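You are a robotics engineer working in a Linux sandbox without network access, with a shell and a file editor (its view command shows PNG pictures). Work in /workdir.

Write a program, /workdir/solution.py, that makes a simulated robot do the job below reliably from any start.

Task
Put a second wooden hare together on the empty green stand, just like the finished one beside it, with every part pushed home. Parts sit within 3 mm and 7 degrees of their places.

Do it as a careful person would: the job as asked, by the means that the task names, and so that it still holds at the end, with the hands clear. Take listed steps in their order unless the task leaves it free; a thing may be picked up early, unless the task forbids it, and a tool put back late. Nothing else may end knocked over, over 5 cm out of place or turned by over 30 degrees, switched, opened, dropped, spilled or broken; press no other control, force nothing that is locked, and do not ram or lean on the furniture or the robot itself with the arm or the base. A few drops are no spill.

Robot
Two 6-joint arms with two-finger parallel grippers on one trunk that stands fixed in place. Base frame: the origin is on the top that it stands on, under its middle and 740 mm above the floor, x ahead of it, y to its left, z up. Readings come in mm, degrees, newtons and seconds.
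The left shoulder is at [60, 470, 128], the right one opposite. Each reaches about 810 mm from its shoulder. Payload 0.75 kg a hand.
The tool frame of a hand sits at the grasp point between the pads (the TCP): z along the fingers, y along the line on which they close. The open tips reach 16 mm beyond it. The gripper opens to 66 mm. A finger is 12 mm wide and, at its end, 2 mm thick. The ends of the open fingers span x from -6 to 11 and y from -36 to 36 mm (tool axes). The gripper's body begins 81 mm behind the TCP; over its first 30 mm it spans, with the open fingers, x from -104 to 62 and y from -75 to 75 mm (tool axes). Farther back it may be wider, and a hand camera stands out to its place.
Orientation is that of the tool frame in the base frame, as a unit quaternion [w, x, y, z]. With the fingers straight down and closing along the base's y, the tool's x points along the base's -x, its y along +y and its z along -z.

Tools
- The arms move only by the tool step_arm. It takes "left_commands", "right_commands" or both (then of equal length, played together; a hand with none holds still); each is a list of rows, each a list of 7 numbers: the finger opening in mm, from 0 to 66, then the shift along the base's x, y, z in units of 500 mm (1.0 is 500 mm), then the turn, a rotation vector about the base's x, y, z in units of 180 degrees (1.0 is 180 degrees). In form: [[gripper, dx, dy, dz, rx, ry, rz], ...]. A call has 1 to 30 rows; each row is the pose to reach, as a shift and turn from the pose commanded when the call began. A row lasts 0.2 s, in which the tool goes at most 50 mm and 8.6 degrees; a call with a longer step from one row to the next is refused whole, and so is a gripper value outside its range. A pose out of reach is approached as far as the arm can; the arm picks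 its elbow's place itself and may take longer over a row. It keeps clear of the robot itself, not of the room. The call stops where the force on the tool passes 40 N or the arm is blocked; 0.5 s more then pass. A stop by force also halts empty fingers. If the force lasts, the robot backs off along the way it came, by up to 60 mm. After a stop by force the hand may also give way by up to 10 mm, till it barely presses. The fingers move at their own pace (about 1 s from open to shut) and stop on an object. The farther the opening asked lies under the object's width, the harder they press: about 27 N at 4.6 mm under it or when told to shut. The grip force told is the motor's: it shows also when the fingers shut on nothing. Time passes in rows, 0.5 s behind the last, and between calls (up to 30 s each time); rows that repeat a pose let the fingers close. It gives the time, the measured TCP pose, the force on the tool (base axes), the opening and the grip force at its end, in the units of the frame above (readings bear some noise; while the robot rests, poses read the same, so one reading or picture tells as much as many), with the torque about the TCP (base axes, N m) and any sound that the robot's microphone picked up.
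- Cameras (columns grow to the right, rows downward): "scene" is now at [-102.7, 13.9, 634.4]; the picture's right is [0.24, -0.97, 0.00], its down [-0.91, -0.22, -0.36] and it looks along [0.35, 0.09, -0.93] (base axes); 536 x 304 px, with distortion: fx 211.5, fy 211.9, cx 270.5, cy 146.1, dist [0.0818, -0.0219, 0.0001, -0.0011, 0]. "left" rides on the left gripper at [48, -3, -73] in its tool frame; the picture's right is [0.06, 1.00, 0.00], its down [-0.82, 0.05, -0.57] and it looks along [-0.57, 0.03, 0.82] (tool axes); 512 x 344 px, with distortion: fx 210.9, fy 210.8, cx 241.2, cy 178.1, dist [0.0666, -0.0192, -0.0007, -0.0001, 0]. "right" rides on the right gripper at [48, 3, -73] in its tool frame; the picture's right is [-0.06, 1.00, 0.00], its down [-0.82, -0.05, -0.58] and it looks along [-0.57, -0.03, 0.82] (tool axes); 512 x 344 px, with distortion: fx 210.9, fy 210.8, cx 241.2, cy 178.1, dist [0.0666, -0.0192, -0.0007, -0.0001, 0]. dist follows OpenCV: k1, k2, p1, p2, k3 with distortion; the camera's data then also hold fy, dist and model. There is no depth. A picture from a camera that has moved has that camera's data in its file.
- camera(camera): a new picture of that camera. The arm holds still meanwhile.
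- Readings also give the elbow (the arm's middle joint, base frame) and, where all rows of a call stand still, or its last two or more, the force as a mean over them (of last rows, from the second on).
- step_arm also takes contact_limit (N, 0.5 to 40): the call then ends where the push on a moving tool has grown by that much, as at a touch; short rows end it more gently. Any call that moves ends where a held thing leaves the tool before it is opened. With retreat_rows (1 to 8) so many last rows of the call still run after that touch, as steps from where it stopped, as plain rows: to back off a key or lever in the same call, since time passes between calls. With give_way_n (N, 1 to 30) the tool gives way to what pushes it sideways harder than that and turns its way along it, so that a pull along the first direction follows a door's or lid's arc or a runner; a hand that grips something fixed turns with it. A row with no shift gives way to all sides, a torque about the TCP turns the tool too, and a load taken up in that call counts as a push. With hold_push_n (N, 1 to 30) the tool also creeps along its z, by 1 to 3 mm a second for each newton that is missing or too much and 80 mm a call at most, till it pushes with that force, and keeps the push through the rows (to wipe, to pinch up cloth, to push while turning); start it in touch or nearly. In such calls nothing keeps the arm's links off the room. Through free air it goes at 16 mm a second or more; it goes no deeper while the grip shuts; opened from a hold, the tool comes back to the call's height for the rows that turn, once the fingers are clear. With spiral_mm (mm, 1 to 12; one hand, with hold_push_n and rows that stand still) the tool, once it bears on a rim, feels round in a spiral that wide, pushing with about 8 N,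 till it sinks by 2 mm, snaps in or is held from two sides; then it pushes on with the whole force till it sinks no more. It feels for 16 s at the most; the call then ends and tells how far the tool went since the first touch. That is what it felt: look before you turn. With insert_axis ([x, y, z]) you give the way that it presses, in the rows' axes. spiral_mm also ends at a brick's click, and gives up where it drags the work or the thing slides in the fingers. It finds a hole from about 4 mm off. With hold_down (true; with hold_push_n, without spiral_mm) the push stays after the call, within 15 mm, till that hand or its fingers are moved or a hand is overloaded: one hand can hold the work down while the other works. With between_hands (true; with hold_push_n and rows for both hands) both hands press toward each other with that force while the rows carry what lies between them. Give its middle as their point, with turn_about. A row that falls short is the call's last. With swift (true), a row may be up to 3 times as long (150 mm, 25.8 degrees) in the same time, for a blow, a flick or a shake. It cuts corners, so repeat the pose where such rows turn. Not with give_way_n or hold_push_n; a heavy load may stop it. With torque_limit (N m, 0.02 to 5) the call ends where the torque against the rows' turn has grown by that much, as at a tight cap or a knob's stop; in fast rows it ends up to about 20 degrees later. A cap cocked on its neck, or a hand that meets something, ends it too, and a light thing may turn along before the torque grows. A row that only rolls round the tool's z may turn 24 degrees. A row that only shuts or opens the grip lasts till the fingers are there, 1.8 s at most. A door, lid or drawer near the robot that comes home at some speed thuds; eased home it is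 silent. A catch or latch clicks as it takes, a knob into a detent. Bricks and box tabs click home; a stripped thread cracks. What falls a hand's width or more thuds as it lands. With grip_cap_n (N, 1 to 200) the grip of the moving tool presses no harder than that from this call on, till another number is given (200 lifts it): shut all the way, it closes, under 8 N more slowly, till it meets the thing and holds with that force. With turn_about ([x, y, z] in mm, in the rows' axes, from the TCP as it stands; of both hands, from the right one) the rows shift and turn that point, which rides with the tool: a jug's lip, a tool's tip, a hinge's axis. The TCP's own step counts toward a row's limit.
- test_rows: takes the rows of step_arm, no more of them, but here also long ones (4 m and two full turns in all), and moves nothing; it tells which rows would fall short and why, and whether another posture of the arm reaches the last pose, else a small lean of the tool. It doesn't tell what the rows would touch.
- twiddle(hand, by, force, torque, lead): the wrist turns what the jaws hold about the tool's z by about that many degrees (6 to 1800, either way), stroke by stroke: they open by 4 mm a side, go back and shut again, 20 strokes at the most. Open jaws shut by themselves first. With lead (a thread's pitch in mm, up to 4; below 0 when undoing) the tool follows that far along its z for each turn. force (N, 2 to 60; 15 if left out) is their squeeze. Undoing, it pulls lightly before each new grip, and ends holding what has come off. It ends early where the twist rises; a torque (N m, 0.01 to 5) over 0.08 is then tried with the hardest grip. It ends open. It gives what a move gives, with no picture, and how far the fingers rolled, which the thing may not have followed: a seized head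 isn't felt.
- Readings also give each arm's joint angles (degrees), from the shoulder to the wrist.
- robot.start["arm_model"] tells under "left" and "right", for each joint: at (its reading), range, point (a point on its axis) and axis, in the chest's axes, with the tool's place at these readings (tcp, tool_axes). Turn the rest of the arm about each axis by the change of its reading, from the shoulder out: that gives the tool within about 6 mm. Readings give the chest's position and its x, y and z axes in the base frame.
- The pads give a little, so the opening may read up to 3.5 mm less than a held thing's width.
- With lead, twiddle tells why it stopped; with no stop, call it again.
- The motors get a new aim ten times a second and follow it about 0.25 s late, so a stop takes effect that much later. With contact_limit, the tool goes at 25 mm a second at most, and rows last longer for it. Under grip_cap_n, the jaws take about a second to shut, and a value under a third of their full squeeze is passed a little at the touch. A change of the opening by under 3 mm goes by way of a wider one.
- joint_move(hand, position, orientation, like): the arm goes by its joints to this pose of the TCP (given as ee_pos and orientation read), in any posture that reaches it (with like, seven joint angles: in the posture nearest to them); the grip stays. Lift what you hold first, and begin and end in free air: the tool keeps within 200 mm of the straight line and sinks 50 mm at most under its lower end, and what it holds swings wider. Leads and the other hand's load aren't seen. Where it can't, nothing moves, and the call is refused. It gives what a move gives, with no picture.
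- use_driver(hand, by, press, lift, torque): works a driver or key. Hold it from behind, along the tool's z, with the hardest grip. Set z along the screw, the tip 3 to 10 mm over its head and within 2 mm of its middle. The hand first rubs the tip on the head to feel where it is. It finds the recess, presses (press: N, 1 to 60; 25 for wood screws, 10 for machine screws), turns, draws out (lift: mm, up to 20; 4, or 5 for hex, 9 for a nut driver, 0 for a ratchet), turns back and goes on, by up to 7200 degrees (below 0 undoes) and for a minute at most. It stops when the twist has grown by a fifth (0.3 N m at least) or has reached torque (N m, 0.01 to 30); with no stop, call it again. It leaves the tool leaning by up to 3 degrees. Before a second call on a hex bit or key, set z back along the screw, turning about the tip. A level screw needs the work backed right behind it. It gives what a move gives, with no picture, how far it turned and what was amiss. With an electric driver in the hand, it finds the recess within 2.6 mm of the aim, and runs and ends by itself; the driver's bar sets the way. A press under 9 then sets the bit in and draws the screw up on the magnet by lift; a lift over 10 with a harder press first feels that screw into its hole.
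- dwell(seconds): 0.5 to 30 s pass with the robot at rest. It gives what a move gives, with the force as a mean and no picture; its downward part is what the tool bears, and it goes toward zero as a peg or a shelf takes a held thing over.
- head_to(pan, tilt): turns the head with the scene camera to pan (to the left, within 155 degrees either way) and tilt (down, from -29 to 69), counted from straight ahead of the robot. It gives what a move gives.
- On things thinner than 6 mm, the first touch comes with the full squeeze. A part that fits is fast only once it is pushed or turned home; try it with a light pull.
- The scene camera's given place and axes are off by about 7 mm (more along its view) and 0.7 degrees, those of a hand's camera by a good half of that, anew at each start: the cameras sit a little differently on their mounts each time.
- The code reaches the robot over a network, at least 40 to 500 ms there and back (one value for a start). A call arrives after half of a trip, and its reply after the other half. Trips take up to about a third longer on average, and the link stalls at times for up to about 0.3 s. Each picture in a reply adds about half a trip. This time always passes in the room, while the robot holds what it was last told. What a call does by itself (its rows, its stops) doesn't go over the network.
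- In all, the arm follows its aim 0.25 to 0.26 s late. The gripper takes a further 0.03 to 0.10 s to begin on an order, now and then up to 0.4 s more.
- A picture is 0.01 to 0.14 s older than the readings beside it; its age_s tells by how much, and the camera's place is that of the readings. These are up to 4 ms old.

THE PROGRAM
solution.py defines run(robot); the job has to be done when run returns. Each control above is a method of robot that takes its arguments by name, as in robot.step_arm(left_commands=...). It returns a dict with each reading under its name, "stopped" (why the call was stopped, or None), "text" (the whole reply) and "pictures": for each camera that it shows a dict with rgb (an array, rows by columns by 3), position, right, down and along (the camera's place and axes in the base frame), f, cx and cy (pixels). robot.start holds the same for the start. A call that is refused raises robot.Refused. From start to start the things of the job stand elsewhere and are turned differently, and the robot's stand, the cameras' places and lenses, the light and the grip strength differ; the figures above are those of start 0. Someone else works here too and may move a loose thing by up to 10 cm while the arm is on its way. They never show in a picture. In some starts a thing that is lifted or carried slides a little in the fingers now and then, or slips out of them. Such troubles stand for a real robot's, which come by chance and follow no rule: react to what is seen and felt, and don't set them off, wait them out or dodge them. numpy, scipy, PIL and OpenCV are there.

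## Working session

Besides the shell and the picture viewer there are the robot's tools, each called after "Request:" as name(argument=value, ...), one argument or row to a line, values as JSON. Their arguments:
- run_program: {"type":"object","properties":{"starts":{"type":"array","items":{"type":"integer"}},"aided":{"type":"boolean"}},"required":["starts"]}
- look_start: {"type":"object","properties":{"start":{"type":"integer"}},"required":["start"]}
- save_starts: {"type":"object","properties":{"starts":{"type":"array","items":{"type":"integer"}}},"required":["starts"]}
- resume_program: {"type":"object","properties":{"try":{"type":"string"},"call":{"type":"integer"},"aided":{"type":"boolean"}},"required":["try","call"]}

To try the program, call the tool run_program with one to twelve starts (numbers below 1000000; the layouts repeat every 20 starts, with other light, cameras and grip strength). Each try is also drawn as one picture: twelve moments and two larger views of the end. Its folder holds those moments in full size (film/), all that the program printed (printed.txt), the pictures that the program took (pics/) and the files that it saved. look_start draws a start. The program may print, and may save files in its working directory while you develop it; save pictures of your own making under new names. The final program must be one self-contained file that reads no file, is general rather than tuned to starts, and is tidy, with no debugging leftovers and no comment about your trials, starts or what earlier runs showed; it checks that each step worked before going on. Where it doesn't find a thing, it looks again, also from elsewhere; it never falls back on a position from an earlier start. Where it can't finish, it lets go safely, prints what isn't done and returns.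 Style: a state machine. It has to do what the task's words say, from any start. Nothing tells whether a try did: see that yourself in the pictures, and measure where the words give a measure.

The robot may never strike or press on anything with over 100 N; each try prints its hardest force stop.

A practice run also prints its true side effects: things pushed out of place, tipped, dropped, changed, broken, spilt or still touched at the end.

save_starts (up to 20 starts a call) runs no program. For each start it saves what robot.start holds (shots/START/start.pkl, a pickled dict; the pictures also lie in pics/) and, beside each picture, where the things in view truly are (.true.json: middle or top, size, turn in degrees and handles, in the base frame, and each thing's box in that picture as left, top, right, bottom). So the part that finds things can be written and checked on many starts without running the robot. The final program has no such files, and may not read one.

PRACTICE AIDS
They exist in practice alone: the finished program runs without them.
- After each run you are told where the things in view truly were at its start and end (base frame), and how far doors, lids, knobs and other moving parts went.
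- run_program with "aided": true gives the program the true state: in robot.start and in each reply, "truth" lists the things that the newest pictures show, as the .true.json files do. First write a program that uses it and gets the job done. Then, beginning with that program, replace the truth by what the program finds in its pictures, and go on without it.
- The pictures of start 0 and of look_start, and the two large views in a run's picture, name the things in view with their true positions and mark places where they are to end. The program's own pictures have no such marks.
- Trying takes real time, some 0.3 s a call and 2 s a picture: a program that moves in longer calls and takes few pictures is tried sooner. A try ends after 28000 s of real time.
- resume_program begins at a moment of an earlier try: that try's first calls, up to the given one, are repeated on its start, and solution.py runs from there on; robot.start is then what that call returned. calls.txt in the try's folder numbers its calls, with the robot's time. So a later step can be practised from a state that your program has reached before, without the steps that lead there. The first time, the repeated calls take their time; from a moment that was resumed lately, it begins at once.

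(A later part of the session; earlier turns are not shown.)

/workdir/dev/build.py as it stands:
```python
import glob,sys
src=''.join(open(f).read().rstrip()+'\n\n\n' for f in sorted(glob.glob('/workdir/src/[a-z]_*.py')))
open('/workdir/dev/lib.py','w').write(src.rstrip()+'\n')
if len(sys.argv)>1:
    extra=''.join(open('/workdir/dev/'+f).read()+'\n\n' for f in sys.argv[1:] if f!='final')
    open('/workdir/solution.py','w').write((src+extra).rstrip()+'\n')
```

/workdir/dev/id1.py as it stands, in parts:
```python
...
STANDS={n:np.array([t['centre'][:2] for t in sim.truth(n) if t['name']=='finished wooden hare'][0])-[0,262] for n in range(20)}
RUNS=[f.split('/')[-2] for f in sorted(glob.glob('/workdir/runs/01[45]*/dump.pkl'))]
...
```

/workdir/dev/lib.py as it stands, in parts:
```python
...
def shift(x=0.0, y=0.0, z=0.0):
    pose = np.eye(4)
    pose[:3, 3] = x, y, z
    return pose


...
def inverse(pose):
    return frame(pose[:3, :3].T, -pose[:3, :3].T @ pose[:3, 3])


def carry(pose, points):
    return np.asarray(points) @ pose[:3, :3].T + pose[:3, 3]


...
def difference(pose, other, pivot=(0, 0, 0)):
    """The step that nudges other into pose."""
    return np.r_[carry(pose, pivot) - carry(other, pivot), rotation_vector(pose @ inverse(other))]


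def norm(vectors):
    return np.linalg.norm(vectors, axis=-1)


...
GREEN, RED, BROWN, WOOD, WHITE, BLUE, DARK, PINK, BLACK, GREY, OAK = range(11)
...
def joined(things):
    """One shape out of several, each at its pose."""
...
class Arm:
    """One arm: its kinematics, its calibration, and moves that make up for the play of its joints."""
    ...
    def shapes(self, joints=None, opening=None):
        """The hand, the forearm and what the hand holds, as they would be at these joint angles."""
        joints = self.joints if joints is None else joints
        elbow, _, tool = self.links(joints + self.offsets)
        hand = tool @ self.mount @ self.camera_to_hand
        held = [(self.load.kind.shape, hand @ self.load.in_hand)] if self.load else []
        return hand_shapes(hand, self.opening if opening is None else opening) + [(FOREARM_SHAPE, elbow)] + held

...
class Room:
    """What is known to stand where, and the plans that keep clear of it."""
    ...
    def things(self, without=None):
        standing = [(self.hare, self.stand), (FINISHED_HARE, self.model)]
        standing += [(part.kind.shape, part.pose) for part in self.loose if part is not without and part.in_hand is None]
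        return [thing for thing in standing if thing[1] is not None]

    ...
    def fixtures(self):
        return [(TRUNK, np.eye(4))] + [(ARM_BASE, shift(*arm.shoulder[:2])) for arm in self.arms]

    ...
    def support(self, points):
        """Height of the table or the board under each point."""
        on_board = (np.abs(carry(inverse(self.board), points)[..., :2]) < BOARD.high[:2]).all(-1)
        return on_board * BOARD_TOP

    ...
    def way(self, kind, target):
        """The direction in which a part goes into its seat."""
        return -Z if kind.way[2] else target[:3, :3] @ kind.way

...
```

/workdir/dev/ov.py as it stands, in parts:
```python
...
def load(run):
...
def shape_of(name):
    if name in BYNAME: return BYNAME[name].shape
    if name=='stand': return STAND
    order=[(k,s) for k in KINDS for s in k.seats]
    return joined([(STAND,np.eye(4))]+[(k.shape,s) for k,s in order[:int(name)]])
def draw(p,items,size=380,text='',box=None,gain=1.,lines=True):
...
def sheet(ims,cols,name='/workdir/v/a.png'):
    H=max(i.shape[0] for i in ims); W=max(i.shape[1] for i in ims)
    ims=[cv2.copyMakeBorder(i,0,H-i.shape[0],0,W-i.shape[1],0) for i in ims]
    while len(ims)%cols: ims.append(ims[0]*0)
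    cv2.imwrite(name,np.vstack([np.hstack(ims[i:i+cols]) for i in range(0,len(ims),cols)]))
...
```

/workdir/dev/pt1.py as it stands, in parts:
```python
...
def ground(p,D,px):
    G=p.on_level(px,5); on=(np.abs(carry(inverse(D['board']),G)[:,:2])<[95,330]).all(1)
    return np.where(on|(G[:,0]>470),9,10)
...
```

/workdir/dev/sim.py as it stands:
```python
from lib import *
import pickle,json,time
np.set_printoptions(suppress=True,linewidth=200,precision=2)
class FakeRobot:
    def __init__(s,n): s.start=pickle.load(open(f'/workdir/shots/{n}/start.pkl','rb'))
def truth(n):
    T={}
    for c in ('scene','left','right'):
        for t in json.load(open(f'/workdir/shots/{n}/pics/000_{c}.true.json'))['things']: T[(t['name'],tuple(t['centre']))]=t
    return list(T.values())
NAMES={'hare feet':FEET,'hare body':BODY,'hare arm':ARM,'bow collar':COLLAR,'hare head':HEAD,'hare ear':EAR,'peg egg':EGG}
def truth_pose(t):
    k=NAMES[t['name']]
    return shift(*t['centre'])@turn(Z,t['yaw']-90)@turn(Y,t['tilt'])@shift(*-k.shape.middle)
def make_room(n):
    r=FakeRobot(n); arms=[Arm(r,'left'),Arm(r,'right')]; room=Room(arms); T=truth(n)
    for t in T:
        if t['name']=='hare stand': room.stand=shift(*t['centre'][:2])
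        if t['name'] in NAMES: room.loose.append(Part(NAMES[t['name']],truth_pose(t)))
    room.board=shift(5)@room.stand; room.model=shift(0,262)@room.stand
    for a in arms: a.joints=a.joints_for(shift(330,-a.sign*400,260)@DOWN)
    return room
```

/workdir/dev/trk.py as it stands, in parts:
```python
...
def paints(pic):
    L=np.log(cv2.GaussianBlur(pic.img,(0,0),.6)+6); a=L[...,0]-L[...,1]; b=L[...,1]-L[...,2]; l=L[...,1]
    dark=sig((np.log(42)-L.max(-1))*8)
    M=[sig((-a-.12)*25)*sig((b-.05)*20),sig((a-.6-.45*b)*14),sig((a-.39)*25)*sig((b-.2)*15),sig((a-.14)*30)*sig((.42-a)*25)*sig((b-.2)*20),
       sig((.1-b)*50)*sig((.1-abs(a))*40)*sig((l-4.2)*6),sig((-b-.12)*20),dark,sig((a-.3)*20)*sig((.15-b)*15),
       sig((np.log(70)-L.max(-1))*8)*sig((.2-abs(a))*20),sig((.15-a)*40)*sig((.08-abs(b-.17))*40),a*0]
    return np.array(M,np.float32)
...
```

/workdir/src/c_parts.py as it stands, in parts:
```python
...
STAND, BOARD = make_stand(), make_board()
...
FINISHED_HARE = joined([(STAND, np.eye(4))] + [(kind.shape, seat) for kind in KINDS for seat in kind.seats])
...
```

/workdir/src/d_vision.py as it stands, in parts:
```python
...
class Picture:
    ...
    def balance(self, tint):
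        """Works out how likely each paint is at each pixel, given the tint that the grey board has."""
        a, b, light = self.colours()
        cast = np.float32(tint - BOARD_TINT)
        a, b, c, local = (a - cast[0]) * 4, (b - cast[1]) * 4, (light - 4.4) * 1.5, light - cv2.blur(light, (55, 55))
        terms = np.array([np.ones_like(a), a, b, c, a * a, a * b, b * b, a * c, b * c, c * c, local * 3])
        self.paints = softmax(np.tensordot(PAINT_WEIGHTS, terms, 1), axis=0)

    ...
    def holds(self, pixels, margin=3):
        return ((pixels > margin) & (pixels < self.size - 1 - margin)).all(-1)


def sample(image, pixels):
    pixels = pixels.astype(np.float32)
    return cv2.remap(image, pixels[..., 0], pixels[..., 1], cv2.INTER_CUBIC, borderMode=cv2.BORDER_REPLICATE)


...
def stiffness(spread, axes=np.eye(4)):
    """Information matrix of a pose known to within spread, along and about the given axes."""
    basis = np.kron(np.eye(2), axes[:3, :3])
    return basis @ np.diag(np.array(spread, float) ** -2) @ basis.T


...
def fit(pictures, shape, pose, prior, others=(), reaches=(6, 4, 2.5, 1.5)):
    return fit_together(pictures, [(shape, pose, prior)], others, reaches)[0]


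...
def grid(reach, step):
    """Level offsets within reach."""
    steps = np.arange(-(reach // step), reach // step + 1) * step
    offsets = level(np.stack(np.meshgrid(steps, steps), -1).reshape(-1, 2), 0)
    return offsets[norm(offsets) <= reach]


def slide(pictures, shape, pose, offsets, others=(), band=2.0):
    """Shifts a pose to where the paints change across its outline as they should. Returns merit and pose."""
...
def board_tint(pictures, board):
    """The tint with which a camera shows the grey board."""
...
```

View /workdir/v/a.png

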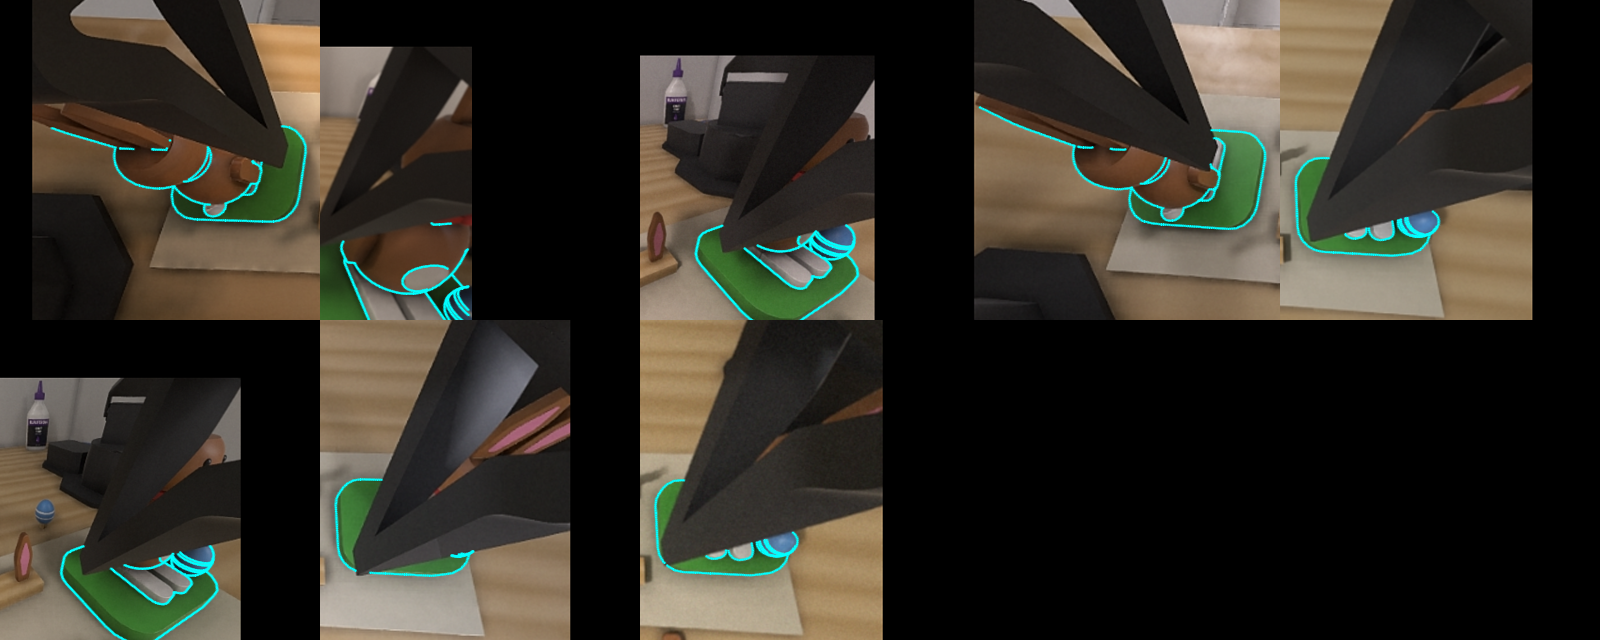

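```bash
cd /workdir/dev; export OMP_NUM_THREADS=1
cat >> ../src/d_vision.py <<'E'


def cover(picture, things):
    """A mask of the pixels that these things take up, leaving out flat ground."""
    mask = np.zeros(picture.image.shape[:2], np.float32)
    for shape, pose in things:
        points = carry(pose, shape.points)
        pixels, ahead = picture.pixels(points).clip(-9000, 9000), carry(inverse(picture.pose), points)[:, 2] > 5
        for piece in shape.pieces:
            if piece.paint not in (GREEN, GREY) and ahead[piece.corners].any():
                cv2.fillConvexPoly(mask, cv2.convexHull(np.int32(pixels[piece.corners].round())), 1)
    return mask


def vote(pictures, paints, points, known):
    """For each paint, how much of it the pictures show at each point of a field, where no known thing is in the way."""
    votes, voters = 0, 0.3
    for picture in pictures:
        pixels = picture.pixels(points)
        free = 1 - cv2.dilate(cover(picture, known + picture.riders), np.ones((5, 5)))
        weight = picture.holds(pixels) * sample(free, pixels).clip(0, 1)
        votes = votes + weight * np.array([sample(picture.paints[paint], pixels) for paint in paints])
        voters = voters + weight
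    return votes / voters
E
python build.py; cat > det1.py <<'E'
from ov import *
from sim import FakeRobot, NAMES
from id1 import RUNS, STANDS
from scipy.ndimage import gaussian_filter, maximum_filter
FIELD=np.stack(np.meshgrid(np.arange(-60,540,4.),np.arange(-480,481,4.),[0.],indexing='ij'),-1)[:,:,0]
def setup(run):
    D=load(run); r=FakeRobot(int(run.split('start')[1])%20); arms=[Arm(r,'left'),Arm(r,'right')]; room=Room(arms)
    room.stand,room.model,room.board=D['stand'],D['model'],D['stand']@shift(5)
    for a in arms: a.offsets,a.mount,a.camera_to_hand=D['cal'][a.side]; a.joints=a.rest
    p=picture(D['pics'][D['overview']]); p.riders=[s for a in arms for s in a.shapes()]+room.fixtures()
    scene=joined([(BOARD,room.board),(STAND,room.stand),(FINISHED_HARE,room.model)])
    T=slide([p],scene,np.eye(4),grid(40,3),band=6)[1]
    f=fit([p],scene,T,stiffness((10,10,10,1,1,1)),reaches=(4,3,2,1.5,1.5)); p.pose=inverse(f.pose)@p.pose
    p.balance(board_tint([p],room.board))
    return D,room,p,f
def spots(room,pics,paints):
    G=FIELD+room.support(FIELD)[...,None]*Z
    V=np.max([vote(pics,paints,G+h*Z,room.things()+[(BOARD,room.board)]) for h in (6,20)],0); out=[]
    for v in V:
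        m=gaussian_filter(v,1.3)-gaussian_filter(v,12); pk=(m==maximum_filter(m,9))&(m>.03)
        o=np.argsort(-m[pk]); out.append((m[pk][o],G[pk][o],m))
    return out
if __name__=='__main__':
  R=pickle.load(open('id1.pkl','rb')); ims=[]
  for run in RUNS:
    D,room,p,f=setup(run); print(run,'scene fit',round(f.score,2),difference(f.pose,np.eye(4),(200,0,0)))
    for pics in ([p],[p]+[picture(D['pics'][i]) for i in D['survey']]):
        S=spots(room,pics,(BROWN,WHITE,RED,BLUE)); line=''
        for (m,P,M),names in zip(S,(('body','head','arm','ear'),('feet',),('collar',),('egg',))):
            T=[(r['name'],carry(r['pose'],shape_of(r['name']).middle)) for r in R if r['run']==run and r['name'] in names]
            for v,q in list(zip(m,P))[:len(T)+2]:
                d,n=min((norm((q-c)[:2]),n) for n,c in T); line+=f'{n[:4]}{d:.0f}:{v*100:.0f} ' if d<35 else f'x:{v*100:.0f} '
            line+='| '
        print('  ',line)
    ims.append(draw(p,[(STAND,room.stand)],530,run,(60,0,476,236),lines=False)[::-1,::-1])
  sheet(ims,3)
E
time python det1.py
```

```text
014_start40 scene fit 0.39 [10.52  4.66 -5.94  0.46 -0.15 -0.5 ]
   head13:64 body22:57 body28:46 arm7:44 arm9:33 x:24 x:21 x:7 | feet22:52 x:34 x:34 | coll15:61 | egg14:67 x:26 x:26 | 
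   head9:71 arm9:64 body34:63 body22:62 arm8:54 x:33 x:18 ear19:18 | feet12:58 x:50 x:35 | coll7:69 x:5 x:4 | egg5:79 x:37 x:29 | 
014_start44 scene fit 0.35 [ 5.57  6.57  8.97  0.1  -0.23 -0.69]
   head17:58 body19:53 arm6:30 arm6:27 x:16 x:15 x:11 x:10 | feet21:46 feet19:45 x:27 | coll6:63 | egg16:70 x:29 x:11 | 
   head13:72 body6:62 arm5:49 arm6:43 ear23:24 x:15 x:13 ear21:12 | feet17:41 feet20:38 x:30 | coll3:73 x:4 x:3 | egg4:83 x:28 x:21 | 
014_start50 scene fit 0.35 [ 2.81 -8.28 12.49 -0.5  -0.43  0.74]
   head19:61 body30:57 body25:51 arm13:39 x:32 arm8:28 x:4 x:4 | feet15:47 x:30 x:27 | coll3:60 | egg10:68 x:9 x:8 | 
   head9:70 body31:57 body25:54 arm8:52 arm6:41 x:34 x:30 ear22:23 | feet11:56 feet17:54 x:37 | coll7:62 | egg2:81 x:29 x:26 | 
014_start58 scene fit 0.44 [ 2.65 12.36  0.55  0.55 -0.25  1.23]
   arm4:63 head12:62 x:58 x:31 x:31 arm17:24 ear29:15 ear28:11 | feet19:44 x:28 x:28 | coll7:65 | egg6:69 x:19 x:4 | 
   arm4:80 head9:70 body11:64 arm4:49 x:30 ear25:19 ear15:16 x:15 | feet8:53 x:33 x:32 | coll14:67 x:4 x:4 | egg6:82 x:24 x:24 | 
015_start61 scene fit 0.44 [ 8.79  4.77 -6.55  0.47  0.46  0.24]
   head4:63 body33:55 x:31 x:31 arm10:27 arm4:22 ear30:10 ear27:7 | feet4:48 x:30 x:26 | coll8:70 | egg14:70 x:8 | 
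   head18:76 body32:59 arm6:58 body12:57 arm10:48 x:35 ear23:21 x:18 | feet8:58 feet17:57 x:42 | coll7:73 | egg3:77 x:23 x:15 | 
015_start63 scene fit 0.44 [ 0.4  -2.39  0.58  0.02  0.02 -0.65]
   head15:61 body20:57 arm11:38 arm13:29 x:19 x:18 ear23:6 x:4 | feet14:47 x:36 x:26 | coll9:63 | egg16:71 x:16 x:12 | 
   head10:63 body8:58 arm7:56 arm13:36 ear22:18 x:15 ear18:14 x:11 | feet11:57 x:31 x:31 | coll9:71 x:4 x:3 | egg4:80 x:33 x:31 | 
015_start65 scene fit 0.43 [-0.32  4.93  3.11 -0.2   0.21  0.48]
   head13:60 body18:59 arm7:50 arm10:43 x:23 x:18 ear29:6 ear23:6 | feet14:50 x:31 x:26 | coll15:64 | egg13:72 x:16 x:7 | 
   head7:69 body23:66 body7:65 arm4:61 arm3:58 ear19:20 ear16:12 ear21:12 | feet13:53 x:34 x:29 | coll11:68 x:3 | egg1:84 x:32 x:31 | 
015_start66 scene fit 0.4 [ 3.91  0.07 11.56  0.05  0.01 -0.22]
   head6:62 body8:60 arm8:44 arm17:40 ear22:17 ear25:16 x:16 x:14 | feet26:47 x:25 x:25 | coll16:66 | egg13:71 x:11 x:4 | 
   head6:76 body11:64 arm6:62 arm6:52 ear24:21 x:14 ear16:13 x:13 | feet11:56 x:34 x:29 | coll8:77 | egg2:80 x:38 x:33 | 
015_start68 scene fit 0.38 [ 10.16 -12.11  10.27  -0.46  -0.     0.18]
   head11:56 body23:56 body22:55 arm9:41 arm17:31 x:24 x:23 x:4 | feet26:45 x:26 x:25 | coll8:63 | egg6:71 x:9 x:6 | 
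   body9:70 head15:69 arm6:64 arm7:57 x:23 x:18 ear27:16 ear20:16 | feet13:49 x:30 x:29 | coll7:64 x:34 x:4 | egg4:74 x:35 x:13 | 
015_start76 scene fit 0.47 [ 0.09 -5.47  0.   -0.    0.08  0.44]
   arm6:65 head12:61 body18:54 arm11:48 x:32 x:28 ear27:20 ear29:19 | feet12:46 feet18:44 x:29 | coll7:69 | egg11:72 x:10 x:5 | 
   arm6:78 head15:71 body33:60 arm5:53 x:48 ear17:20 ear16:18 x:17 | feet17:49 feet14:49 x:40 | coll10:73 x:6 x:5 | egg3:82 x:26 x:25 | 
real	0m16.447s
user	0m15.143s
sys	0m0.799s
```

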